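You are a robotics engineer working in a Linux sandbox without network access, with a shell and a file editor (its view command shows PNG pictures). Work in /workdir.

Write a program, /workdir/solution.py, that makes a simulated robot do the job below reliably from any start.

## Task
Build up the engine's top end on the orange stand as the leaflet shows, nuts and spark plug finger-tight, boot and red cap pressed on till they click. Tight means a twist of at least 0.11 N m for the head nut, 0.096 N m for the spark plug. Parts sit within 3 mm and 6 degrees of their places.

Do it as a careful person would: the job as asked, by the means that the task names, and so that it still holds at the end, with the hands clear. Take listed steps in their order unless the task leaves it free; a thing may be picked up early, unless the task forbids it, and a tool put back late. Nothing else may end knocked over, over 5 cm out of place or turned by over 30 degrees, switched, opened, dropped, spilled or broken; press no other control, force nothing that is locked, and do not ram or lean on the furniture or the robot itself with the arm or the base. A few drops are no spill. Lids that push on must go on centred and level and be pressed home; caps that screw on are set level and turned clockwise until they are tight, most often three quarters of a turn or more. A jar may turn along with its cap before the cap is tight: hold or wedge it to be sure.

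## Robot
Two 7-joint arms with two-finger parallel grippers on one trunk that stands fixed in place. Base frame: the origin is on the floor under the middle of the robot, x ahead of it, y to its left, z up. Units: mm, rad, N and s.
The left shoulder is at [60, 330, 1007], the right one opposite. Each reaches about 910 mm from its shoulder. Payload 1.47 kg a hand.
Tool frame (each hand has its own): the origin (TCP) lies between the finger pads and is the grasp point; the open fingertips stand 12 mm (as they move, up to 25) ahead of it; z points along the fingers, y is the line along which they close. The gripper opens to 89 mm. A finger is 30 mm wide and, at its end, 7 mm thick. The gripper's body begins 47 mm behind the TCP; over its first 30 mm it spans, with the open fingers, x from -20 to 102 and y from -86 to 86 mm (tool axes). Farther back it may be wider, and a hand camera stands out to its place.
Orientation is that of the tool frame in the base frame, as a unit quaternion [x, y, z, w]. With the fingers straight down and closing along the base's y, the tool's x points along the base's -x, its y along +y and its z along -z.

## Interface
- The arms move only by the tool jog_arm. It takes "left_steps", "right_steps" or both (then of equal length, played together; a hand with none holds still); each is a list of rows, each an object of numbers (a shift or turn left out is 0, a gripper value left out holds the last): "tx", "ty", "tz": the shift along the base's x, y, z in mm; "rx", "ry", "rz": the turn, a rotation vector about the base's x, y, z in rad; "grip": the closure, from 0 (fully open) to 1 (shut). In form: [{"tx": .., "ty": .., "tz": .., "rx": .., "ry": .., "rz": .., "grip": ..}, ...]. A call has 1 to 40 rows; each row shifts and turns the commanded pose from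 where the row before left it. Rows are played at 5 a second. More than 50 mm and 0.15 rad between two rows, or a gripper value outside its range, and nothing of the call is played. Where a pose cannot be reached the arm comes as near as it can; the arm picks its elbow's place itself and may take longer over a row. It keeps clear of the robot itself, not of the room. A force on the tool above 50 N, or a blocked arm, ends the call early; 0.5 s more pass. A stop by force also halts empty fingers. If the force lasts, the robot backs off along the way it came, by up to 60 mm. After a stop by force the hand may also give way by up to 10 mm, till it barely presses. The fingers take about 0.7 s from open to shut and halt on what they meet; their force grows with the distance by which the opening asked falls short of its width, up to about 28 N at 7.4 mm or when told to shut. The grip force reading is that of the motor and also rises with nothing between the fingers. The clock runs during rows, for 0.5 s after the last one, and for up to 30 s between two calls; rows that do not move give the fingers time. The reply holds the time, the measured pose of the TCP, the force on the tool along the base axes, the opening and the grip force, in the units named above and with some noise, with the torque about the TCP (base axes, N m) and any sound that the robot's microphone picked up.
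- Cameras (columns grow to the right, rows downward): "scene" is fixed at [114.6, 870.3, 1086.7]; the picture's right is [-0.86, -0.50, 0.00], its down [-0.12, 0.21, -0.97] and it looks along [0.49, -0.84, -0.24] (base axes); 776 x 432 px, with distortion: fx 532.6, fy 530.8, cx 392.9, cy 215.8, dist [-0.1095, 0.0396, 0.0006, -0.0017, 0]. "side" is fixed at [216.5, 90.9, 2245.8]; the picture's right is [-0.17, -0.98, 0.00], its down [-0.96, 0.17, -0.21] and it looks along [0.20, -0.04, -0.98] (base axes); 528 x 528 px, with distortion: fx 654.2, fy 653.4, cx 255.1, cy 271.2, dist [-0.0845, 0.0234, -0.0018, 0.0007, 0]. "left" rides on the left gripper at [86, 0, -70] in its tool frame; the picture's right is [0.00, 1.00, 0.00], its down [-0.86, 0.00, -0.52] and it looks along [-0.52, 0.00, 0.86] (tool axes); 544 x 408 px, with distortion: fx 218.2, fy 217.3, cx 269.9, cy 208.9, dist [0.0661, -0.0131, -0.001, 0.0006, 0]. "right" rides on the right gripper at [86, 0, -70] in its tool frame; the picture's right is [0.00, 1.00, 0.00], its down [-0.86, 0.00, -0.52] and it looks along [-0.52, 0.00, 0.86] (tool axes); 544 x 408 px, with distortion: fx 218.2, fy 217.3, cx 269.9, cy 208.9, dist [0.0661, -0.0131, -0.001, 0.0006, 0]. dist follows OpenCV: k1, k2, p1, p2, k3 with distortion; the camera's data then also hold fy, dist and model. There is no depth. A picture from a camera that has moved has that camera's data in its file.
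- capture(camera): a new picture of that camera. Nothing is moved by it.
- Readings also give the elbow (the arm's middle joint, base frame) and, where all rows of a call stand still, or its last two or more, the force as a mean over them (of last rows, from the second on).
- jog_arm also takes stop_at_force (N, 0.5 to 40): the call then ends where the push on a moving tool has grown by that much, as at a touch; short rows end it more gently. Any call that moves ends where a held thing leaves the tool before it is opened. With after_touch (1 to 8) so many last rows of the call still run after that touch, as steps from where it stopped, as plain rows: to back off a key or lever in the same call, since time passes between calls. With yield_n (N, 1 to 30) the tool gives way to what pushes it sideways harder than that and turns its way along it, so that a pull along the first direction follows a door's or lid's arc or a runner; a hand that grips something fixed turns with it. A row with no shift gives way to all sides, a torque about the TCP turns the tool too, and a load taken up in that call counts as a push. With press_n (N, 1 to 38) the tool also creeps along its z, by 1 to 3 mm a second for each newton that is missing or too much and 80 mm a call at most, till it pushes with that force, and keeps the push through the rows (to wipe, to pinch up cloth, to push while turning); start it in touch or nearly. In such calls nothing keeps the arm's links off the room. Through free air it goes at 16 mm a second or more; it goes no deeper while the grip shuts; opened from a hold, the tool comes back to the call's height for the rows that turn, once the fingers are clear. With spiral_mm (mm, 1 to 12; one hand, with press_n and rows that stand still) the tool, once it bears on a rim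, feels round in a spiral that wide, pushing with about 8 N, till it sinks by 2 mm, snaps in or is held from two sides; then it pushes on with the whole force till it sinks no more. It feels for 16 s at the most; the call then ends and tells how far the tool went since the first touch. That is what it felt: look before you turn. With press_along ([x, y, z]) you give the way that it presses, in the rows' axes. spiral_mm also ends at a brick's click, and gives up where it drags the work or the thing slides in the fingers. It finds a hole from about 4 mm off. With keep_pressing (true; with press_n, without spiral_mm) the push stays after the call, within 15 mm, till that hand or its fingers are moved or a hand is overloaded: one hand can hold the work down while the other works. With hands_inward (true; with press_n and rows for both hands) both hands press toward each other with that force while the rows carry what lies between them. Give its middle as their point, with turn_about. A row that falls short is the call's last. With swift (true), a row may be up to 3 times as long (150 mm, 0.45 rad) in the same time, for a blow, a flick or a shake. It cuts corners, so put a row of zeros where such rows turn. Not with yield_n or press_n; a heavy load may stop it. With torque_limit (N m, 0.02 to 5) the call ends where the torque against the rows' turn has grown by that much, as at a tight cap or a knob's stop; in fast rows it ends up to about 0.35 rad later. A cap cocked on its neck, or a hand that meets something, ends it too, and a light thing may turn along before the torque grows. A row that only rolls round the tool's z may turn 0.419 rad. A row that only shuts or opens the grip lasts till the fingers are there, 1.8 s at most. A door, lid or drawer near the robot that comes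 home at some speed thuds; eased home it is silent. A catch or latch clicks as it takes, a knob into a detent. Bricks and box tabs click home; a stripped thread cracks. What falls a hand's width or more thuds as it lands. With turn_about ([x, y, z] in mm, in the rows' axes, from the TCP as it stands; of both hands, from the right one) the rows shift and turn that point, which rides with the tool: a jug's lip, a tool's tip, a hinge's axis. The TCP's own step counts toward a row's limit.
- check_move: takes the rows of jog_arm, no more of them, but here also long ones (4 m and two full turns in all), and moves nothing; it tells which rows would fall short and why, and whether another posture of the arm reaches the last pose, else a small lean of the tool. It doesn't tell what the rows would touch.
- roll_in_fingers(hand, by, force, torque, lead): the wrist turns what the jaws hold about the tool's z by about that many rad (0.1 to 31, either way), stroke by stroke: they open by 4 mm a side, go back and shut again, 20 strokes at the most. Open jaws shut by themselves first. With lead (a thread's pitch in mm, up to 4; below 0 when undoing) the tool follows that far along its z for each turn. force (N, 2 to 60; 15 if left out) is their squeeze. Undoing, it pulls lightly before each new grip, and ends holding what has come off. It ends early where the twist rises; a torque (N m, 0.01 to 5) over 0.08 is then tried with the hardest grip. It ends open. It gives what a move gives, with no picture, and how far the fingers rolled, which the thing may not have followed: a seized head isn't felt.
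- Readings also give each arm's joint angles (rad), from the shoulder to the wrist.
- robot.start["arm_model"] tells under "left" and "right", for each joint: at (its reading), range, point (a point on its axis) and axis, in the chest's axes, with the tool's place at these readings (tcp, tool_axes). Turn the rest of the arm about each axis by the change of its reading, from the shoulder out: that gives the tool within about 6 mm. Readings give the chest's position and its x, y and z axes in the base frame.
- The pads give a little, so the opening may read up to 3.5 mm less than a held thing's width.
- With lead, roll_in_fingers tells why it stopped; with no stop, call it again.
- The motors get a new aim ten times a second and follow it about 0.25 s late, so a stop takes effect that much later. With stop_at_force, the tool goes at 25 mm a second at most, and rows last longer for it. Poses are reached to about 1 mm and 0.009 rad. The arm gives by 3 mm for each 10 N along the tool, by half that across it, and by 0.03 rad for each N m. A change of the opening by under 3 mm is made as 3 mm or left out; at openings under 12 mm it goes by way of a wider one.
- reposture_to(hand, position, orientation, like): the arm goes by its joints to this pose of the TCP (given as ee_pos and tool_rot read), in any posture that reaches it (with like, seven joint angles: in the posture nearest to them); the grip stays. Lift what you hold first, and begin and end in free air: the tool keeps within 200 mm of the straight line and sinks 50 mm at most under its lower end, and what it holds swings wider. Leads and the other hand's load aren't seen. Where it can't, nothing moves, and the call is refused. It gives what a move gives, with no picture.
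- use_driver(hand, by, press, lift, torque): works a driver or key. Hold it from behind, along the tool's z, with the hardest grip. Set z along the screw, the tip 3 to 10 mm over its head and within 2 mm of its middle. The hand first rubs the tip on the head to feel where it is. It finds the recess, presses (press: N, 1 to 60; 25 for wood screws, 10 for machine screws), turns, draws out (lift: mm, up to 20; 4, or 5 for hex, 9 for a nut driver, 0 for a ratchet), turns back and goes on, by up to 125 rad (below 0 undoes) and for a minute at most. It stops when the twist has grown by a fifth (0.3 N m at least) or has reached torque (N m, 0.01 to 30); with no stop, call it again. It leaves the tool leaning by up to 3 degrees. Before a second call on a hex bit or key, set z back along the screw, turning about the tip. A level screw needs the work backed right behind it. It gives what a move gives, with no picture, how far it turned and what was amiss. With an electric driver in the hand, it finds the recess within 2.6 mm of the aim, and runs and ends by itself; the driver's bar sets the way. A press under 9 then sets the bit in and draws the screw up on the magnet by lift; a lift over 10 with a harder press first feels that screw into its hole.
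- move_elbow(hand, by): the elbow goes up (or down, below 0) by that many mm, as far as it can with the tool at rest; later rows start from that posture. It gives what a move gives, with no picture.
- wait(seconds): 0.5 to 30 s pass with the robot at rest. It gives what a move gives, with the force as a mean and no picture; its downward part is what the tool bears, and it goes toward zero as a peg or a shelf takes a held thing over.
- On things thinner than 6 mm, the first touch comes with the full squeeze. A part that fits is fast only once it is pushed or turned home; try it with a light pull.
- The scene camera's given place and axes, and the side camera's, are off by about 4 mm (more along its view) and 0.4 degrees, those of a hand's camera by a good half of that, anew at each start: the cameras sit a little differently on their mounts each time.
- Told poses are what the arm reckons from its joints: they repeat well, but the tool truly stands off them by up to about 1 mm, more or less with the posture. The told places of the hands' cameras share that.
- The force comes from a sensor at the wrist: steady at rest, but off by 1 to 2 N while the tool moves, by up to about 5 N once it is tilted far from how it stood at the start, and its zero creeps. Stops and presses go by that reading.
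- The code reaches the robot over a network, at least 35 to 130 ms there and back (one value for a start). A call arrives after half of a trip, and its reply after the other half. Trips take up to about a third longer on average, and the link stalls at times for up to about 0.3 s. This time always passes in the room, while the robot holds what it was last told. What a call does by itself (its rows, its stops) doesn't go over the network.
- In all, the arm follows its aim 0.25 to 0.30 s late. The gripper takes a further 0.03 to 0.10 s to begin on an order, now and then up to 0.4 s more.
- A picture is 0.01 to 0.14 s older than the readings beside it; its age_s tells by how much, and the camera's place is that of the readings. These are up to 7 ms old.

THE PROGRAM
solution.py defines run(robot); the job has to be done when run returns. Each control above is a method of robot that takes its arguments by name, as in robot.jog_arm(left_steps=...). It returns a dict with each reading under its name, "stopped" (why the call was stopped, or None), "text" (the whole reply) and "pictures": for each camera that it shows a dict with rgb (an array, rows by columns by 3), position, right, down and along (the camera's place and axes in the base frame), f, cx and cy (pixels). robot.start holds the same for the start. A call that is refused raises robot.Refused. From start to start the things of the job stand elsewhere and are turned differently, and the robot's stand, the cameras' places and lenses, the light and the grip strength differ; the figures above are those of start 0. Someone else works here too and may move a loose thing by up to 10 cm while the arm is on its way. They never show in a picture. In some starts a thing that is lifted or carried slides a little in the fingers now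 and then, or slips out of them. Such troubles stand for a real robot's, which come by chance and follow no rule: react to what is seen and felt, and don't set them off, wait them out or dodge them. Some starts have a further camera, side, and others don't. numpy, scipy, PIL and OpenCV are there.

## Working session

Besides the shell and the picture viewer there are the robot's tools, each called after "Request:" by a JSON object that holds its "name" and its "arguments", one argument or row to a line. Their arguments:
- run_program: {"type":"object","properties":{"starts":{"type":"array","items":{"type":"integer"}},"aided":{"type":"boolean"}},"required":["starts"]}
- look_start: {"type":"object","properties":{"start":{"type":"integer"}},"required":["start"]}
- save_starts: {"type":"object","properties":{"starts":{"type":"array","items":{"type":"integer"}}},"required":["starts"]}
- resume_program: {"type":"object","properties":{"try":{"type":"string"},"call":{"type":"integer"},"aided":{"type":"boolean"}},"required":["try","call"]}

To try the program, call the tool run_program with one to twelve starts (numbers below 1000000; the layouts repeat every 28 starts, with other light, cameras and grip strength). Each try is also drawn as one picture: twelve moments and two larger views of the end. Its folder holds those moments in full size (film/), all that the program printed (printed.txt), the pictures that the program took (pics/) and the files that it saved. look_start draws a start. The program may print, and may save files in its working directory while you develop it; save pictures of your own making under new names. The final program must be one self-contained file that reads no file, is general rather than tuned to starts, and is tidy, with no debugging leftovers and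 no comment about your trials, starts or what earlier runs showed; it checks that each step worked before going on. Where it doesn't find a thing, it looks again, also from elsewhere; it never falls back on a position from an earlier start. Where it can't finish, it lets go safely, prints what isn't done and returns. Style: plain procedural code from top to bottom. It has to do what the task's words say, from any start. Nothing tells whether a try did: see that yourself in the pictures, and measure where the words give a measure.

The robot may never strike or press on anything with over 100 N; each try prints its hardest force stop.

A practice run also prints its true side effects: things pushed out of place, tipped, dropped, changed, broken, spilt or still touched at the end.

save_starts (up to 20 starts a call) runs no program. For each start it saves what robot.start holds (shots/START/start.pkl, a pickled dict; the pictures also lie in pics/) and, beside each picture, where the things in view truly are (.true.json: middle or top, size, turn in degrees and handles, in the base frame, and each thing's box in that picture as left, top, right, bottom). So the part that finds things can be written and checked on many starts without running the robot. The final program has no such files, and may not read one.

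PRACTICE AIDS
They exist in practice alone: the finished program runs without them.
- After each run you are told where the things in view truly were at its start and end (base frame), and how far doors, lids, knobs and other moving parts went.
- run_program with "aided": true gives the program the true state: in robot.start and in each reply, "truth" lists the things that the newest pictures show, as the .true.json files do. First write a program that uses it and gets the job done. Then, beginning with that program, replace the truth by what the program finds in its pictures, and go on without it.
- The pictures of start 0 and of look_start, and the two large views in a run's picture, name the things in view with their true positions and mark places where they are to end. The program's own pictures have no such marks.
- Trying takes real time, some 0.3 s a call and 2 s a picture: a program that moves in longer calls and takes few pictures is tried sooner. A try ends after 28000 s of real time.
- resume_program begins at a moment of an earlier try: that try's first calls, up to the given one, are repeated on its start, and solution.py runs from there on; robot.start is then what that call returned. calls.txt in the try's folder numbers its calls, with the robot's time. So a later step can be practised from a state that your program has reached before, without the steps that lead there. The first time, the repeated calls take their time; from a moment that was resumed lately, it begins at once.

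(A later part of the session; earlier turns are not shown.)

```bash
cd /workdir; ls; wc -l src/*; cat build.py; cat src/a_geometry.py src/b_vision.py
```

```text
build.py
dev
pics
runs
shots
solution.py
src
start0
tmp
  113 src/a_geometry.py
  217 src/b_vision.py
  150 src/c_models.py
  248 src/d_find.py
  123 src/e_space.py
  306 src/f_plan.py
  155 src/g_motion.py
  263 src/h_look.py
  381 src/i_steps.py
 1956 total
import sys,glob
s=''.join(open(f).read() for f in sorted(glob.glob('/workdir/src/[a-z]_*.py')))
if len(sys.argv)>1: s+=open('/workdir/dev/hooks.py').read()+''.join(open('/workdir/dev/%s.py'%m).read() for m in sys.argv[1:] if m!='log')
compile(s,'solution.py','exec');open('/workdir/solution.py','w').write(s);print(len(s.split('\n')),'lines')
"""Builds the engine's top end on its stand, in the leaflet's order.

Every thing is a small model of convex solids with a pose (a 4 x 4 matrix). The
hand cameras find the poses by laying the models' edges onto the pictures. A
height map of all that was found tells which grasps and ways are free.
Units: mm, N and s; angles in degrees unless they come from or go to the robot.
"""
import contextlib
import functools
import itertools

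import cv2
import numpy as np
from scipy.ndimage import maximum_filter1d
from scipy.optimize import linprog
from scipy.spatial import ConvexHull
from scipy.spatial.transform import Rotation, Slerp

HANDS = ("left", "right")
UP = np.array([0.0, 0.0, 1.0])
LEVEL = np.array([1.0, 1.0, 0.0])
DOWN = np.diag([1.0, -1.0, -1.0])  # the tool with its fingers down and its camera toward +x
OPEN = 89.0


class Failed(Exception):
    """A step can't be finished."""


class Missed(Exception):
    """One try at a step went wrong; it can be tried again."""


# ---------------------------------------------------------------- geometry

def unit(vector):
    return vector / (np.linalg.norm(vector, axis=-1, keepdims=True) + 1e-12)


def turn(axis, degrees):
    return Rotation.from_euler(axis, degrees, degrees=True).as_matrix()


def frame(place=(0, 0, 0), rotation=np.eye(3)):
    pose = np.eye(4)
    pose[:3, :3], pose[:3, 3] = rotation, place
    return pose


def shifted(pose, by):
    return frame(pose[:3, 3] + by, pose[:3, :3])


def apart(rotations, other):
    """The angles between rotations."""
    return np.degrees(np.arccos(np.clip(((rotations * other).sum((-1, -2)) - 1) / 2, -1, 1)))


def carry(pose, points):
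    """Takes points from the pose's own axes to those in which the pose is given."""
    return np.asarray(points, float) @ pose[:3, :3].T + pose[:3, 3]


def bearing(vector):
    return np.degrees(np.arctan2(vector[..., 1], vector[..., 0]))


def wrapped(degrees):
    return (degrees + 180) % 360 - 180


def heading(degrees):
    return np.array([np.cos(np.radians(degrees)), np.sin(np.radians(degrees)), 0.0])


def circle(radius, z, x=0.0, y=0.0, sides=24):
    angle = np.arange(sides) * 2 * np.pi / sides
    return np.c_[x + radius * np.cos(angle), y + radius * np.sin(angle), np.full(sides, z)]


def oblong(x0, x1, y0, y1, z, corner=0.0):
    """A level rectangle with rounded corners, anticlockwise."""
    centres = [(x1 - corner, y1 - corner), (x0 + corner, y1 - corner),
               (x0 + corner, y0 + corner), (x1 - corner, y0 + corner)]
    steps = (0, 30, 60, 90) if corner else (0,)
    return np.array([np.r_[centre, z] + corner * heading(90 * i + step)
                     for i, centre in enumerate(centres) for step in steps])


def solid(*outlines):
    """The convex body round the given outlines: its corners and its bounding planes."""
    corners = np.vstack(outlines)
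    return {"corners": corners, "planes": np.unique(ConvexHull(corners).equations.round(3), axis=0)}


def post(radius, z0, z1, x=0.0, y=0.0, sides=24):
    return solid(circle(radius, z0, x, y, sides), circle(radius, z1, x, y, sides))


def block(x0, x1, y0, y1, z0, z1, corner=0.0):
    return solid(oblong(x0, x1, y0, y1, z0, corner), oblong(x0, x1, y0, y1, z1, corner))


def rim(points, shade, depth=0.0, hole=False):
    """A level edge to look for. The shade lies inside it, or round it if it is a hole's."""
    points = points[::-1] if hole else points
    return {"from": points, "to": np.roll(points, -1, axis=0), "shade": shade, "depth": depth}


def outline(body, shade):
    """The silhouette of a solid, as an edge to look for."""
    return {"body": body, "shade": shade}

# ---------------------------------------------------------------- pictures

WOOD, BENCH = np.array([0.16, 0.25]), np.array([-0.23, -0.14])  # log(R/G), log(G/B) against grey


def ramp(values, low, high):
    return np.clip((values - low) / (high - low), 0, 1)


def log_colours(rgb):
    """Log brightness, log(R/G) and log(G/B) of each pixel."""
    logs = np.log(cv2.GaussianBlur(rgb.astype(np.float32), (0, 0), 0.6) + 8)
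    return np.dstack([logs.mean(2), logs[..., 0] - logs[..., 1], logs[..., 1] - logs[..., 2]])


def colour_cast(rgb):
    """A camera's brightness and cast, from the bench top in one of its pictures."""
    colours = log_colours(rgb)[:240].reshape(-1, 3)
    bench = colours[colours[:, 1] + colours[:, 2] < np.percentile(colours[:, 1] + colours[:, 2], 5) + 0.12]
    return np.median(bench, axis=0) - np.r_[-0.18, BENCH]


def shades(rgb, cast):
    """Maps from 0 to 1 of how much each pixel looks like each kind of surface."""
    light, red, yellow = np.moveaxis(log_colours(rgb) - cast, 2, 0)
    off_wood = np.hypot(red - WOOD[0], yellow - WOOD[1])
    off_bench = np.hypot(red - BENCH[0], yellow - BENCH[1])
    maps = {
        "warm": ramp(red, 0.2, 0.5),
        "red": np.minimum(ramp(red - yellow, 0.3, 0.6), ramp(-yellow, -0.3, -0.15)),
        "copper": np.minimum(ramp(red, 0.22, 0.42), ramp(yellow, 0.15, 0.3)),
        "green": np.minimum(ramp(-red, 0, 0.5), ramp(yellow, -0.05, 0.25)),
        "brass": np.minimum(ramp(yellow, 0.3, 0.62), ramp(yellow - red, 0.15, 0.4)),
        "grey": 1 - ramp(np.abs(red + yellow), 0.05, 0.35),
        "black": 1 - ramp(np.exp(light), 0.25, 0.7),
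        "hole": 1 - ramp(np.exp(light), 0.2, 0.42),
        "lit": ramp(np.exp(light), 0.2, 0.42),
        "light": ramp(np.exp(light), 0.2, 1.2),
        "wood": 1 - ramp(off_wood, 0.08, 0.2),
        "bench": 1 - ramp(off_bench, 0.08, 0.2),
        "any": cv2.GaussianBlur(rgb.astype(np.float32), (0, 0), 0.6) / np.exp(cast[0]) * 1.5,
    }
    maps["bright grey"] = np.minimum(maps["grey"], 1 - maps["black"])
    maps["white"] = np.minimum(maps["grey"], ramp(light, -0.3, 0.1))
    return {name: values.astype(np.float32) for name, values in maps.items()}


def told_eye(picture):
    axes = np.array([picture["right"], picture["down"], picture["along"]], float).T
    return frame(picture["position"], Rotation.from_matrix(axes).as_matrix())


def make_view(picture, eye, cast, own=()):
    """A picture with its camera's pose and the robot's own parts that stand in it."""
    return {"eye": eye, "focal": np.array([picture["f"], picture["fy"]]),
            "centre": np.array([picture["cx"], picture["cy"]]), "dist": picture["dist"],
            "size": picture["rgb"].shape[1::-1], "shades": shades(picture["rgb"], cast), "own": list(own)}


def pixels(view, points):
    local = (points - view["eye"][:3, 3]) @ view["eye"][:3, :3]
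    x, y = np.moveaxis(local[..., :2] / np.maximum(local[..., 2:], 1), -1, 0)
    k1, k2, p1, p2, k3 = view["dist"]
    r2 = np.minimum(x * x + y * y, 3)
    gain = 1 + r2 * (k1 + r2 * (k2 + r2 * k3))
    bent = np.stack([x * gain + 2 * p1 * x * y + p2 * (r2 + 2 * x * x),
                     y * gain + 2 * p2 * x * y + p1 * (r2 + 2 * y * y)], axis=-1)
    return bent * view["focal"] + view["centre"]


def in_picture(view, spots, margin=3):
    width, height = view["size"]
    return ((spots > margin) & (spots < [width - margin, height - 30 - margin])).all(-1)


def sample(image, spots):
    spots = np.clip(spots, -9, 4000).astype(np.float32)
    return cv2.remap(image, spots[..., 0], spots[..., 1], cv2.INTER_LINEAR, borderMode=cv2.BORDER_REPLICATE)


def hidden(view, points, things):
    """Which points lie behind a solid of these things, as the camera sees them."""
    eye = view["eye"][:3, 3]
    rays = points - eye
    rays = rays - 3 * unit(rays)
    behind = np.zeros(len(points), bool)
    for thing in things:
        pose = thing["pose"]
        start, ways = (eye - pose[:3, 3]) @ pose[:3, :3], rays @ pose[:3, :3]
        for body in thing["model"]["solids"]:
            gaps = body["planes"][:, :3] @ start + body["planes"][:, 3]
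            rates = ways @ body["planes"][:, :3].T + 1e-9
            reach = -gaps / rates
            enters = np.where(rates < 0, reach, 0).max(1)
            behind |= np.maximum(enters, 0) < np.where(rates > 0, reach, 1).min(1, initial=1)
    return behind


def edge_points(view, model, pose, others):
    """Points on the model's edges that the view shows, with their direction and shade."""
    eye = carry(np.linalg.inv(pose), view["eye"][:3, 3])
    points, ways, names = [], [], []
    for edge in model["edges"]:
        if "body" in edge:
            corners = edge["body"]["corners"]
            spots = pixels(view, carry(pose, corners)).astype(np.float32)
            start = corners[cv2.convexHull(spots, clockwise=True, returnPoints=False).ravel()]
            end = np.roll(start, -1, axis=0)
        else:
            start, end = edge["from"], edge["to"]
            wall_shows = (np.cross(end - start, UP) * (eye - start)).sum(1) > 0
            drop = np.outer(wall_shows, UP) * edge["depth"]
            start, end = start - drop, end - drop
        lengths = np.linalg.norm(pixels(view, carry(pose, end)) - pixels(view, carry(pose, start)), axis=1)
        lengths = np.minimum(lengths, 600) + 1e-6
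        count = int(np.clip(lengths.sum() / 2.5, 8, 70))
        along = (np.arange(count) + 0.5) / count * lengths.sum()
        index = np.searchsorted(np.cumsum(lengths), along)
        share = 1 - (np.cumsum(lengths)[index] - along) / lengths[index]
        points.append(start[index] + share[:, None] * (end - start)[index])
        ways.append(unit(end - start)[index])
        names += [edge["shade"]] * count
    points, ways, names = np.vstack(points), np.vstack(ways), np.array(names)
    placed = carry(pose, points)
    shown = in_picture(view, pixels(view, placed))
    blockers = [{"model": model, "pose": pose}] + view["own"] + list(others)
    shown[shown] = ~hidden(view, placed[shown], blockers)
    return points[shown], ways[shown], names[shown], len(points)


def edge_offsets(view, spots, normals, names, span):
    """How far outward from each spot the picture's edge lies (px), and how clear it is."""
    steps = np.arange(-span - 1.5, span + 1.6, 0.5)
    lines = spots[:, None] + steps[:, None] * normals[:, None]
    falls = np.zeros((len(spots), len(steps) - 4))
    colours = sample(view["shades"]["any"], lines)
    contrast = np.abs(colours[:, :-4] - colours[:, 4:]).max(2)
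    for name in set(names):
        chosen = names == name
        falls[chosen] = contrast[chosen] * (1.0 if name == "any" else 0.5 if name in ("warm", "brass") else 0.0)
        if name != "any":
            values = sample(view["shades"][name], lines[chosen])
            falls[chosen] += values[:, :-4] - values[:, 4:]
    steps, rows = steps[2:-2], np.arange(len(spots))
    best = 1 + (falls * np.exp(-0.5 * (steps / span) ** 2))[:, 1:-1].argmax(1)
    before, at, after = (falls[rows, best + i] for i in (-1, 0, 1))
    between = np.clip((before - after) / np.minimum(2 * (before - 2 * at + after), -1e-6), -1, 1)
    return steps[best] + 0.5 * between, ramp(at, 0.03, 0.25)


def likeness(model, pose, views, others, shifts=np.zeros((1, 3))):
    """How well the model's marked surfaces have their shades, from 0 to 1, for each shift of its pose."""
    values = [np.full((len(shifts), 3), 0.7 if model["marks"] else 1.0)]
    for mark, view in itertools.product(model["marks"], views):
        points, normals = carry(pose, mark["points"]), mark["normals"] @ pose[:3, :3].T
        shown = (normals * unit(view["eye"][:3, 3] - points)).sum(1) > 0.25
        shown &= in_picture(view, pixels(view, points)) & (normals[:, 2] > 0.7 if mark["upper"] else True)
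        points = points[shown]
        points = points[~hidden(view, points, [{"model": model, "pose": pose}] + view["own"] + list(others))]
        if len(points):
            values.append(sample(view["shades"][mark["shade"]], pixels(view, points + shifts[:, None])))
    return np.hstack(values).mean(1)


def fit(model, guess, views, spread, others=(), spans=(6, 4, 3, 2, 2)):
    """Moves a model from the guessed pose onto its edges in the views.

    spread says how far off the guess may be: mm along and degrees about the base's axes.
    Returns the pose, the share of its edges that was found, and the share that was in sight.
    """
    firmness = 1 / np.r_[spread[:3], np.radians(spread[3:]), 0.4] ** 2
    middle = carry(guess, model["middle"])
    change, pose, score, in_sight = np.zeros(7), guess, 0.0, 0.0
    for round_, span in enumerate(spans):
        if round_ % 2 == 0:
            edges = [edge_points(view, model, pose, others) for view in views]
            in_sight = max(len(points) / total for points, _, _, total in edges)
        matrix, pull, found = np.diag(firmness), -firmness * change, []
        for view, (points, ways, names, _) in zip(views, edges):
            if len(points) < 6:
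                continue
            placed = carry(pose, points)
            spots = pixels(view, placed)
            slopes = np.stack([pixels(view, placed + axis) - spots for axis in np.eye(3)], axis=-1)
            tangents = unit(np.einsum("nij,nj->ni", slopes, ways @ pose[:3, :3].T))
            normals = np.c_[-tangents[:, 1], tangents[:, 0]]
            offsets, clear = edge_offsets(view, spots, normals, names, span)
            offsets -= change[6]
            shift = np.einsum("ni,nij->nj", normals, slopes)
            rows = np.c_[shift, np.cross(placed - middle - change[:3], shift), np.ones(len(spots))]
            weights = clear / (1 + (offsets / (0.35 * span)) ** 2) ** 2 * 4 / span
            matrix += rows.T @ (rows * weights[:, None])
            pull += rows.T @ (offsets * weights)
            found.append(clear * np.exp(-0.5 * (offsets / 0.8) ** 2))
        if not found:
            return guess, 0.0, 0.0
        change += np.linalg.solve(matrix, pull)
        rotation = Rotation.from_rotvec(change[3:6]).as_matrix() @ guess[:3, :3]
        pose = frame(middle + change[:3] - rotation @ model["middle"], rotation)
        score = float(np.concatenate(found).mean())
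    return pose, score * (0.3 + 0.7 * likeness(model, pose, views, others)[0]), in_sight


def true_mount(pictures, told, opening):
    """Where a hand camera truly sits in its tool's frame, from the open fingers in its pictures."""
    lines = np.array([[(14.9, -53.0, -8), (14.9, -53.0, -24)], [(14.9, -52.1, 9), (14.9, -52.1, -2)],
                      [(14.9, -48, 10.7), (14.9, -50.5, 10.7)], [(-10, -44.4, 10.6), (10, -44.4, 10.6)],
                      [(-14.4, -44.4, -21), (-14.4, -44.4, 7)]]) + [0, 44.4 - opening / 2, 0]
    lines = np.vstack([lines, lines[:, ::-1] * [1, -1, 1]])
    fingers = {"solids": [], "marks": [], "middle": told[:3, 3],
               "edges": [{"from": line[:1], "to": line[1:], "shade": "finger", "depth": 0} for line in lines]}
    blurred = np.mean([picture["rgb"] for picture in pictures], axis=0)
    view = make_view(dict(pictures[0], rgb=blurred), told, np.array([5.0, 0, 0]))
    view["shades"]["finger"] = -view["shades"]["any"].mean(2)
    pose, score, _ = fit(fingers, np.eye(4), [view], [3, 3, 3, 0.06, 0.06, 0.1], spans=(14, 10, 6, 3, 2, 2))
    return np.linalg.inv(pose) @ told if score > 0.5 else told
```

```bash
cd /workdir; cat src/c_models.py src/d_find.py
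```

```text
# ---------------------------------------------------------------- models
# A part's own frame: the origin is the middle of its underside as it is fitted, z is up.

STUDS = [(32, -32), (-32, 32), (32, 32), (-32, -32)]  # the first two take the dowels
BOARD = 9.0         # heights over the bench
PLATE = 12.0
DECK = 76.0
STUD_TOP = 167.0
NECK_TOP = 75.0
NECK = (0, -73)
GASKET = 1.4        # thicknesses
BARREL = 60.0
HEAD_PLATE = 14.0
HEAD = 25.5


def model(solids, edges=(), marks=()):
    corners = np.vstack([body["corners"] for body in solids])
    middle = np.array([0, 0, (corners[:, 2].min() + corners[:, 2].max()) / 2])
    return {"solids": solids, "edges": list(edges), "marks": list(marks), "middle": middle, "corners": corners}


def face_mark(points, shade, side=1):
    """Points of a level face that show a shade to a camera which sees that face."""
    return {"points": points, "normals": np.tile(UP * side, (len(points), 1)), "shade": shade, "upper": False}


def side_mark(radius, heights, shade):
    """Points round a shiny cylinder; only those on its upper side show the shade."""
    points = np.vstack([circle(radius, z, sides=12) for z in heights])
    return {"points": points, "normals": unit(points * [1, 1, 0]), "shade": shade, "upper": True}


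def sideways(radius, x0, x1, z):
    """A cylinder along x."""
    return solid(*[circle(radius, x, sides=16)[:, [2, 0, 1]] + [0, 0, z] for x in (x0, x1)])


def engine_model():
    studs = [solid(circle(3.8, DECK, x, y, 12), circle(3.8, STUD_TOP - 4.5, x, y, 12), circle(3, STUD_TOP, x, y, 12))
             for x, y in STUDS]
    solids = [block(-75, 75, -92, 62, 0, PLATE), block(-43, 43, -43, 43, PLATE, DECK, 8), post(23.5, DECK, 117),
              block(-24, 24, -92, -42, PLATE, 63), post(13, 63, NECK_TOP, *NECK),
              sideways(30, -54, 54, 42), sideways(6, -68, 68, 42)] + studs
    return model(solids, [rim(oblong(-43, 43, -43, 43, DECK, 8), "any")] + [outline(stud, "any") for stud in studs])


def gasket_model(shade):
    holes = [circle(26.5, GASKET)] + [circle(6.5, GASKET, x, y) for x, y in STUDS]
    return model([block(-43, 43, -43, 43, 0, GASKET, 10)],
                 [rim(oblong(-43, 43, -43, 43, GASKET, 10), shade, GASKET)]
                 + [rim(hole, shade, GASKET, hole=True) for hole in holes])


def barrel_model():
    port = sideways(13, 40, 58, 30)
    port_top = np.array([[x, y, 30 + np.sqrt(169 - y * y)] for x in (52, 54, 56) for y in (-8, -4, 0, 4, 8)])
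    holes = [circle(23.75, BARREL)] + [circle(radius, BARREL, *stud)
                                       for radius, stud in zip((6.2, 6.2, 4.5, 4.5), STUDS)]
    edges = [rim(oblong(-43.2, 43.2, -43.2, 43.2, BARREL, 10), "light")]
    return model([block(-43, 43, -43, 43, 0, BARREL, 10), block(-46, 46, -46, 46, 8, 53, 12), port],
                 edges + [rim(hole, "light", hole=True) for hole in holes], [face_mark(port_top, "grey")])


def head_model():
    plate = block(-47.7, 47.7, -47.7, 47.7, 0, HEAD_PLATE, 15)
    fins = [(x, 46.5, HEAD) for x in (-19, -9.5, 0, 9.5, 19)] + [(x, 17, HEAD - 2) for x in (-38, -28.3, 28.3, 38)]
    solids = [plate, post(13, HEAD_PLATE, HEAD)] + [block(x - 1.2, x + 1.2, -y, y, HEAD_PLATE, z) for x, y, z in fins]
    holes = [circle(5.2, HEAD)] + [circle(4.5, HEAD_PLATE, x, y) for x, y in STUDS]
    edges = [outline(plate, "any")] + [rim(hole, "light", hole=True) for hole in holes]
    edges += [rim(oblong(x - 1.2, x + 1.2, -y, y, z), "light") for x, y, z in fins if abs(x) > 15]
    return model(solids, edges, [face_mark(circle(9, HEAD), "grey")])


def round_model(profile, shade, marks=()):
    """A convex turned part, from the radius, height and number of sides at each step of its profile."""
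    body = solid(*[circle(radius, z, sides=sides) for radius, z, sides in profile])
    return model([body], [outline(body, shade)], marks)


def dowel_model():
    body = post(5.8, 0, 16)
    marks = [side_mark(5.8, (4, 8, 12), "bright grey")]
    for z, side in ((0, -1), (16, 1)):
        marks += [face_mark(circle(5.3, z, sides=12), "bright grey", side),
                  face_mark(circle(1.5, z, sides=12), "black", side)]
    return model([body], [outline(body, "any"), rim(circle(4, 16), "light", hole=True), rim(circle(4, 0), "light")],
                 marks)


def washer_model():
    return model([post(8.5, 0, 2)], [rim(circle(8.5, 2), "warm", 2), rim(circle(4.5, 2), "warm", hole=True)])


def plug_model():
    thread, ceramic, terminal = post(5, 0, 12), post(5.3, 28, 51), post(1.9, 51, 59.5)
    return model([thread, post(6.5, 12, 17.5), post(9.2, 17.5, 28, sides=6), ceramic, terminal],
                 [outline(body, "any") for body in (thread, ceramic, terminal)],
                 [side_mark(5.3, (33, 40, 47), "bright grey"), side_mark(5, (3, 8), "grey")])


def board_model(side, holders):
    """A parts board with two rails toward one side and its white holders (x, y, radius, height)."""
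    rails = [block(x - 3, x + 3, 76 * side - 39, 76 * side + 39, BOARD, BOARD + 8) for x in (41, 109)]
    posts = [post(radius, BOARD, BOARD + height, x, y, 12) for x, y, radius, height in holders]
    tops = np.array([[x, y, BOARD + height] for x, y, radius, height in holders if radius < 4])
    return model([block(-150, 150, -150, 150, 0, BOARD)] + rails + posts,
                 [rim(oblong(-150, 150, -150, 150, BOARD), "wood", BOARD)] + [outline(body, "grey") for body in posts],
                 [face_mark(tops, "white")])


BOARDS = [board_model(1, [(-45, y, 3.3, 5) for y in (80, 20, -40, -100)] + [(-108, -90, 9.5, 13)]),
          board_model(-1, [(x, y, radius, height) for y in (100, 40, -20, -80)
                           for x, radius, height in ((-100, 3.3, 5), (-35, 6.5, 8), (-35, 3.3, 12))])]

MODELS = {
    "engine": engine_model(),
    "barrel": barrel_model(),
    "head": head_model(),
    "base gasket": gasket_model("green"),
    "head gasket": gasket_model("warm"),
    "cap": round_model([(15.4, 0, 24), (15.4, 13.5, 24)], "warm"),
    "boot": round_model([(9.75, 0, 24), (9.75, 37, 24), (5.5, 44, 24)], "black"),
    "nut": round_model([(7.5, 0, 6), (7.5, 23, 6), (5, 26, 12), (2.5, 27.5, 12)], "brass",
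                       [face_mark(circle(1.5, 0, sides=12), "hole", -1), face_mark(circle(2, 27.5, sides=12), "lit")]),
    "plug": plug_model(),
    "washer": washer_model(),
    "dowel": dowel_model(),
}


def fingertip(opening):
    """How far ahead of the TCP the fingertips stand."""
    return 12 + 55 * (np.sqrt(1 - ((opening / 2 - 8.98) / 55) ** 2) - 0.7644)


def finger_solids(opening, closed=None):
    """Both fingers at an opening, or the room they sweep as they close from there."""
    closed = closed or opening
    inner, half, tip = closed / 2, opening / 2, fingertip(closed)
    solids = [block(-15, 15, inner, half + 7.2, tip - 40, tip),
              block(-15, 15, inner, half + 13, tip - 40, tip - 9),
              solid(oblong(-15, 15, half, half + 20, tip - 38), oblong(-15, 15, 15, half + 40, tip - 60),
                    oblong(-15, 15, 15, half + 40, tip - 78))]
    return solids + [solid(body["corners"] * [1, -1, 1]) for body in solids]


HAND_SOLIDS = [block(-20, 20, -50, 50, -83, -47), block(-30, 30, -50, 50, -140, -86), post(46, -300, -135, sides=12),
               block(-56, -28, -25, 25, -127, -86), block(66, 106, -20, 20, -92, -50),
               solid(oblong(70, 95, -8, 8, -80), oblong(25, 45, -8, 8, -130))]
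# ---------------------------------------------------------------- finding things

# kind: how many, the shade of its patch in a picture, that patch's height, and its least and greatest length
WANTED = {
    "barrel": (1, "bright grey", 69, 65, 125),
    "head": (1, "grey", 28, 75, 135),
    "base gasket": (1, "green", 16, 60, 115),
    "head gasket": (1, "copper", 14, 60, 115),
    "cap": (1, "red", 16, 22, 55),
    "boot": (1, "black", 16, 18, 70),
    "nut": (4, "brass", 12, 12, 65),
    "plug": (1, "grey", 15, 15, 80),
    "washer": (4, "copper", 18, 10, 26),
    "dowel": (4, "grey", 18, 7, 32),
}
SHIFTS = np.array(list(itertools.product(range(-9, 10), range(-9, 10), [0])), float)
LEAST_SCORE = 0.25
SYMMETRY = {"barrel": 360, "head": 180, "base gasket": 90, "head gasket": 90}  # the other parts are round
LYING_RADIUS = {"boot": 9.75, "nut": 6.5, "plug": 8.0, "dowel": 6.0}


def thing(kind, pose, shape=None, score=1.0):
    return {"kind": kind, "pose": pose, "model": shape or MODELS[kind], "score": score}


def middle_of(item):
    return carry(item["pose"], item["model"]["middle"])


def footprint(view, items, grow=0):
    """The pixels that these things cover."""
    mask = np.zeros(view["size"][::-1], np.uint8)
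    for item in items:
        for body in item["model"]["solids"]:
            corners = carry(item["pose"], body["corners"])
            if ((corners - view["eye"][:3, 3]) @ view["eye"][:3, 2]).min() > 5:
                spots = np.clip(pixels(view, corners), -2000, 2000)
                cv2.fillConvexPoly(mask, cv2.convexHull(np.round(spots).astype(np.int32)), 1)
    return cv2.dilate(mask, np.ones((2 * grow + 1, 2 * grow + 1), np.uint8)) > 0


def on_level(view, spots, z):
    """Where the rays through these pixels meet a level plane."""
    lens = np.array([[view["focal"][0], 0, view["centre"][0]], [0, view["focal"][1], view["centre"][1]], [0, 0, 1]])
    flat = cv2.undistortPoints(spots.reshape(-1, 1, 2).astype(float), lens, np.array(view["dist"], float))[:, 0]
    rays = np.c_[flat, np.ones(len(flat))] @ view["eye"][:3, :3].T
    eye = view["eye"][:3, 3]
    return eye + rays * ((z - eye[2]) / np.minimum(rays[:, 2], -0.05))[:, None]


def patches(view, shade, z, known, closing=1):
    """The patches of a shade that no known thing explains: middle, length, width and direction on a level."""
    mask = view["shades"][shade] > 0.5
    mask &= ~footprint(view, view["own"] + known, 1)
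    mask[-30:] = False
    mask = cv2.morphologyEx(mask.astype(np.uint8), cv2.MORPH_CLOSE, np.ones((closing, closing), np.uint8))
    mask = cv2.morphologyEx(mask, cv2.MORPH_OPEN, np.ones((3, 3), np.uint8))
    found = []
    for contour in cv2.findContours(mask, cv2.RETR_EXTERNAL, cv2.CHAIN_APPROX_NONE)[0]:
        (x, y), (length, width), angle = cv2.minAreaRect(on_level(view, contour, z)[:, :2].astype(np.float32))
        if width > length:
            length, width, angle = width, length, angle + 90
        place = np.array([x, y, z])
        found.append({"place": place, "length": length, "width": width, "angle": angle,
                      "range": np.linalg.norm(place - view["eye"][:3, 3]), "view": view})
    return found


def ground(world, place):
    """The height of the board or the bench under a place."""
    on_board = any((np.abs(carry(np.linalg.inv(board["pose"]), place)[:2]) < 150).all() for board in world["boards"])
    return world["bench"] + BOARD * on_board


def standing(place, z, angle=0.0):
    return frame([place[0], place[1], z], turn("z", angle))


def lying(kind, place, z, angle, pitch=0.0):
    rotation = turn("z", angle) @ turn("y", 90 - pitch) @ turn("z", 30)
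    return frame(np.r_[place[:2], z + LYING_RADIUS[kind]] - rotation @ MODELS[kind]["middle"], rotation)


def leaning(kind, place, bench):
    """The poses of a round part that has slid half off a board."""
    rotations = [turn("z", angle) @ turn("y", 33) for angle in range(0, 360, 45)]
    return [frame(np.r_[place[:2], bench + 14] - rotation @ MODELS[kind]["middle"], rotation) for rotation in rotations]


def settled(world, kind, pose):
    """The pose of a flat part, tipped and lowered till it rests on the boards and their holders."""
    level, planes = standing(pose[:3, 3], 0, bearing(pose[:3, 0])), MODELS[kind]["solids"][0]["planes"]
    points = np.array(list(itertools.product(range(-48, 49, 2), range(-48, 49, 2), [0.5])))
    points = points[(points @ planes[:, :3].T + planes[:, 3] < 0).all(1) & (np.hypot(*points.T[:2]) > 26)]
    cells = np.clip(np.rint(carry(level, points)[:, :2]), world["low"], world["high"] - 1) - world["low"]
    heights = world["floor"][tuple(cells.astype(int).T)]
    z, *slope = linprog([1, 0, 0], -np.c_[np.ones(len(points)), points[:, :2]], -heights, bounds=(None, None)).x
    return level @ frame(UP * z, Rotation.from_rotvec([slope[1], -slope[0], 0]).as_matrix())


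def guesses(world, kind, patch):
    """The poses that a patch could stand for, each with how far off it may be."""
    place, angle = patch["place"], patch["angle"]
    floor = ground(world, place)
    by_an_edge = any(ground(world, place + 20 * heading(way)) != floor for way in range(0, 360, 45))
    upright, loose = [8, 8, 1.5, 0.5, 0.5, 1], [8, 8, 3, 12, 12, 15]
    if kind in ("barrel", "head"):
        poses = [standing(place, floor, angle + turned) for turned in range(0, SYMMETRY[kind], 90)]
        poses += [pose for pose in (settled(world, kind, pose) for pose in poses) if pose[2, 2] < 0.998]
        return [(pose, [10, 10, 3, 5, 5, 10]) for pose in poses]
    if kind.endswith("gasket"):
        return [(standing(place, place[2], angle), [10, 10, 6, 8, 8, 10])]
    if kind == "washer":
        return [(standing(place, floor + lift), [6, 6, 1.5, 3, 3, 1]) for lift in (8, 0)]
    floors = [world["bench"], world["bench"] + BOARD] if by_an_edge else [floor]
    result = [(standing(place, z), upright) for z in floors]
    if kind == "cap":
        return result + [(pose, loose) for pose in leaning(kind, place, world["bench"]) if by_an_edge]
    if kind == "dowel":
        return result + [(lying(kind, place, floor, angle + turned), loose)
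                         for turned in (0, 45, 90, 135) if patch["width"] > 7]
    spare = abs(patch["length"] - 2 * MODELS[kind]["middle"][2]) / 2
    rests = [(z, 0) for z in floors] + [(world["bench"] + 5, pitch) for pitch in (-25, 25) if by_an_edge]
    for along, (z, pitch), turned in itertools.product((0,) if spare < 6 else (-spare, 0, spare), rests, (0, 180)):
        result.append((lying(kind, place + along * heading(angle), z, angle + turned, pitch), loose))
    return result


def views_of(views, place, most=4):
    """The nearest views that have this place in their picture."""
    place = np.asarray(place, float)[None]
    seeing = [view for view in views
              if in_picture(view, pixels(view, place))[0] and not hidden(view, place, view["own"])[0]]
    return sorted(seeing, key=lambda view: np.linalg.norm(view["eye"][:3, 3] - place))[:most]


def neighbours(items, place, within=170):
    return [item for item in items if np.linalg.norm((middle_of(item) - place)[:2]) < within]


def detect(world, kind, views, known, count):
    """Up to so many things of a kind in the views, the surest first."""
    _, shade, height, shortest, longest = WANTED[kind]
    masked = known + (holders(world) if kind in ("dowel", "plug") else [])
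    seeds = [patch for view in views
             for patch in patches(view, shade, world["bench"] + height, masked, 5 if shortest > 50 else 1)
             if shortest < patch["length"] < longest and patch["range"] < 430]
    found, tried = [], []
    for patch in sorted(seeds, key=lambda patch: patch["range"]):
        place = patch["place"]
        if sum(np.linalg.norm(place - other) < 10 for other in tried) >= 2:
            continue
        if any(np.linalg.norm((middle_of(item) - place)[:2]) < 9 and item["score"] > 0.7 for item in found):
            continue
        tried.append(place)
        seeing, near = views_of(views, place, 3) or [patch["view"]], neighbours(known, place)
        for guess, spread in guesses(world, kind, patch):
            spans = (6, 5, 4, 3, 2, 2)
            if kind in ("dowel", "plug"):
                match = likeness(MODELS[kind], guess, seeing, near, SHIFTS) - 0.005 * np.linalg.norm(SHIFTS, axis=1)
                guess, spans = shifted(guess, SHIFTS[match.argmax()]), spans[3:]
            pose, score, in_sight = fit(MODELS[kind], guess, seeing, spread, near, spans)
            if in_sight > 0.3:
                found.append(thing(kind, pose, score=score))
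    kept = []
    for item in sorted(found, key=lambda item: -item["score"]):
        apart = all(np.linalg.norm(middle_of(item) - middle_of(other)) > 11 for other in kept)
        if apart and len(kept) < count and item["score"] > LEAST_SCORE:
            kept.append(item)
    return kept


def top_map(views, shade, z, low, high, known):
    """A shade on a level plane, 1 mm a cell, as most of the views that see each cell have it."""
    grid = np.dstack(np.meshgrid(np.arange(low[0], high[0], 4.0), np.arange(low[1], high[1], 4.0), [z], indexing="ij"))
    size = (4 * grid.shape[1], 4 * grid.shape[0])
    total, weight = np.zeros(size[::-1], np.float32), np.zeros(size[::-1], np.float32)
    for view in views:
        spots = cv2.resize(pixels(view, grid + [1.5, 1.5, 0]).astype(np.float32), size)
        free = ~footprint(view, view["own"] + known, 1)
        seen = in_picture(view, spots) * sample(free.astype(np.float32), spots)
        total += seen * sample(view["shades"][shade], spots)
        weight += seen
    return total / np.maximum(weight, 0.5), weight > 0.5


def find_engine(shape, views, bench, low, high):
    """The engine's pose and its score, from the orange plate that shows round it."""
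    orange = np.max([top_map([view], "warm", bench + PLATE, low, high, [])[0] for view in views], axis=0)[::4, ::4]
    cells = np.dstack(np.meshgrid(*[np.arange(-140, 141, 4.0)] * 2, [0], indexing="ij"))
    matches = []
    for angle in range(0, 360, 5):
        x, y, _ = np.moveaxis(cells @ turn("z", angle), 2, 0)
        on_plate = (np.abs(x) < 75) & (np.abs(y + 15) < 77)
        covered = ((np.abs(x) < 50) & (np.abs(y) < 43)) | ((np.abs(x) < 24) & (y < 0))
        template = np.where(on_plate & ~covered, 1, -1 * ((np.abs(x) < 95) & (np.abs(y + 15) < 97)))
        match = cv2.filter2D(orange, -1, template.astype(np.float32), borderType=cv2.BORDER_CONSTANT)
        matches.append((match.max(), angle, low + 4 * np.array(np.unravel_index(match.argmax(), match.shape))))
    plate = rim(oblong(-74.5, 74.5, -91.5, 61.5, PLATE), "warm", PLATE)
    shape = dict(shape, edges=shape["edges"] + [plate])
    fits = [fit(shape, frame(np.r_[place, bench], turn("z", angle)), views, [10, 10, 3, 0.1, 0.1, 6],
                spans=(10, 8, 6, 4, 3, 2, 2))[:2]
            for _, angle, place in sorted(matches, key=lambda match: -match[0])[:8]]
    return max(fits, key=lambda result: result[1])


def find_boards(views, engine, low, high):
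    """The two parts boards."""
    bench = engine["pose"][2, 3]
    wood, _ = top_map(views, "wood", bench + BOARD, low, high, [engine])
    mask = cv2.morphologyEx((wood > 0.5).astype(np.uint8), cv2.MORPH_OPEN, np.ones((9, 9), np.uint8))
    boards = []
    for contour in cv2.findContours(mask, cv2.RETR_EXTERNAL, cv2.CHAIN_APPROX_NONE)[0]:
        place, sides, angle = cv2.minAreaRect((contour[:, 0, ::-1] + low).astype(np.float32))
        if not 250 < min(sides) <= max(sides) < 360:
            continue
        seeing = views_of(views, np.r_[place, bench], 5) or views
        pose = fit(dict(BOARDS[0], edges=BOARDS[0]["edges"][:1]), standing(place, bench, angle), seeing,
                   [15, 15, 0.3, 0.05, 0.05, 4], [engine], (14, 8, 4, 2))[0]
        ways = [(shape, pose @ frame(rotation=turn("z", turned))) for shape in BOARDS for turned in range(0, 360, 90)]
        shape, pose = max(ways, key=lambda way: likeness(*way, seeing, [engine])[0])
        pose, score, _ = fit(shape, pose, seeing, [2, 2, 0.3, 0.05, 0.05, 1], [engine], (3, 2))
        boards.append(thing("board", pose, shape, score))
    return sorted(boards, key=lambda board: -board["score"])[:2]


def holders(world):
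    """The white pins and sockets on the boards, which could be taken for small parts."""
    return [thing("holders", board["pose"], model(board["model"]["solids"][3:])) for board in world["boards"]]


def find_clutter(world, views, known):
    """Blocks round what else is on the bench: low ones for coloured things, a slope for the leaflet."""
    low, high, bench = world["low"], world["high"], world["bench"]
    clutter = []
    for shade, closing in (("brass", 9), ("white", 31)):
        mask = (top_map(views, shade, bench + 5, low, high, known)[0] > 0.5).astype(np.uint8)
        mask = cv2.morphologyEx(cv2.erode(mask, np.ones((3, 3))), cv2.MORPH_CLOSE, np.ones((closing, closing)))
        for contour in cv2.findContours(mask, cv2.RETR_EXTERNAL, cv2.CHAIN_APPROX_SIMPLE)[0]:
            base = np.c_[contour[:, 0, ::-1] + low, np.full(len(contour), bench)]
            if cv2.contourArea(contour) < 1500:
                continue
            if shade == "brass":
                clutter.append(thing("rag", np.eye(4), model([solid(base, base + 60 * UP)])))
            elif base[:, 0].min() > world["engine"]["pose"][0, 3] + 90 and np.ptp(base[:, 1]) > 120:
                clutter.append(thing("leaflet", np.eye(4), model([solid(base, base + [60, 0, 270])])))
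    return clutter
```

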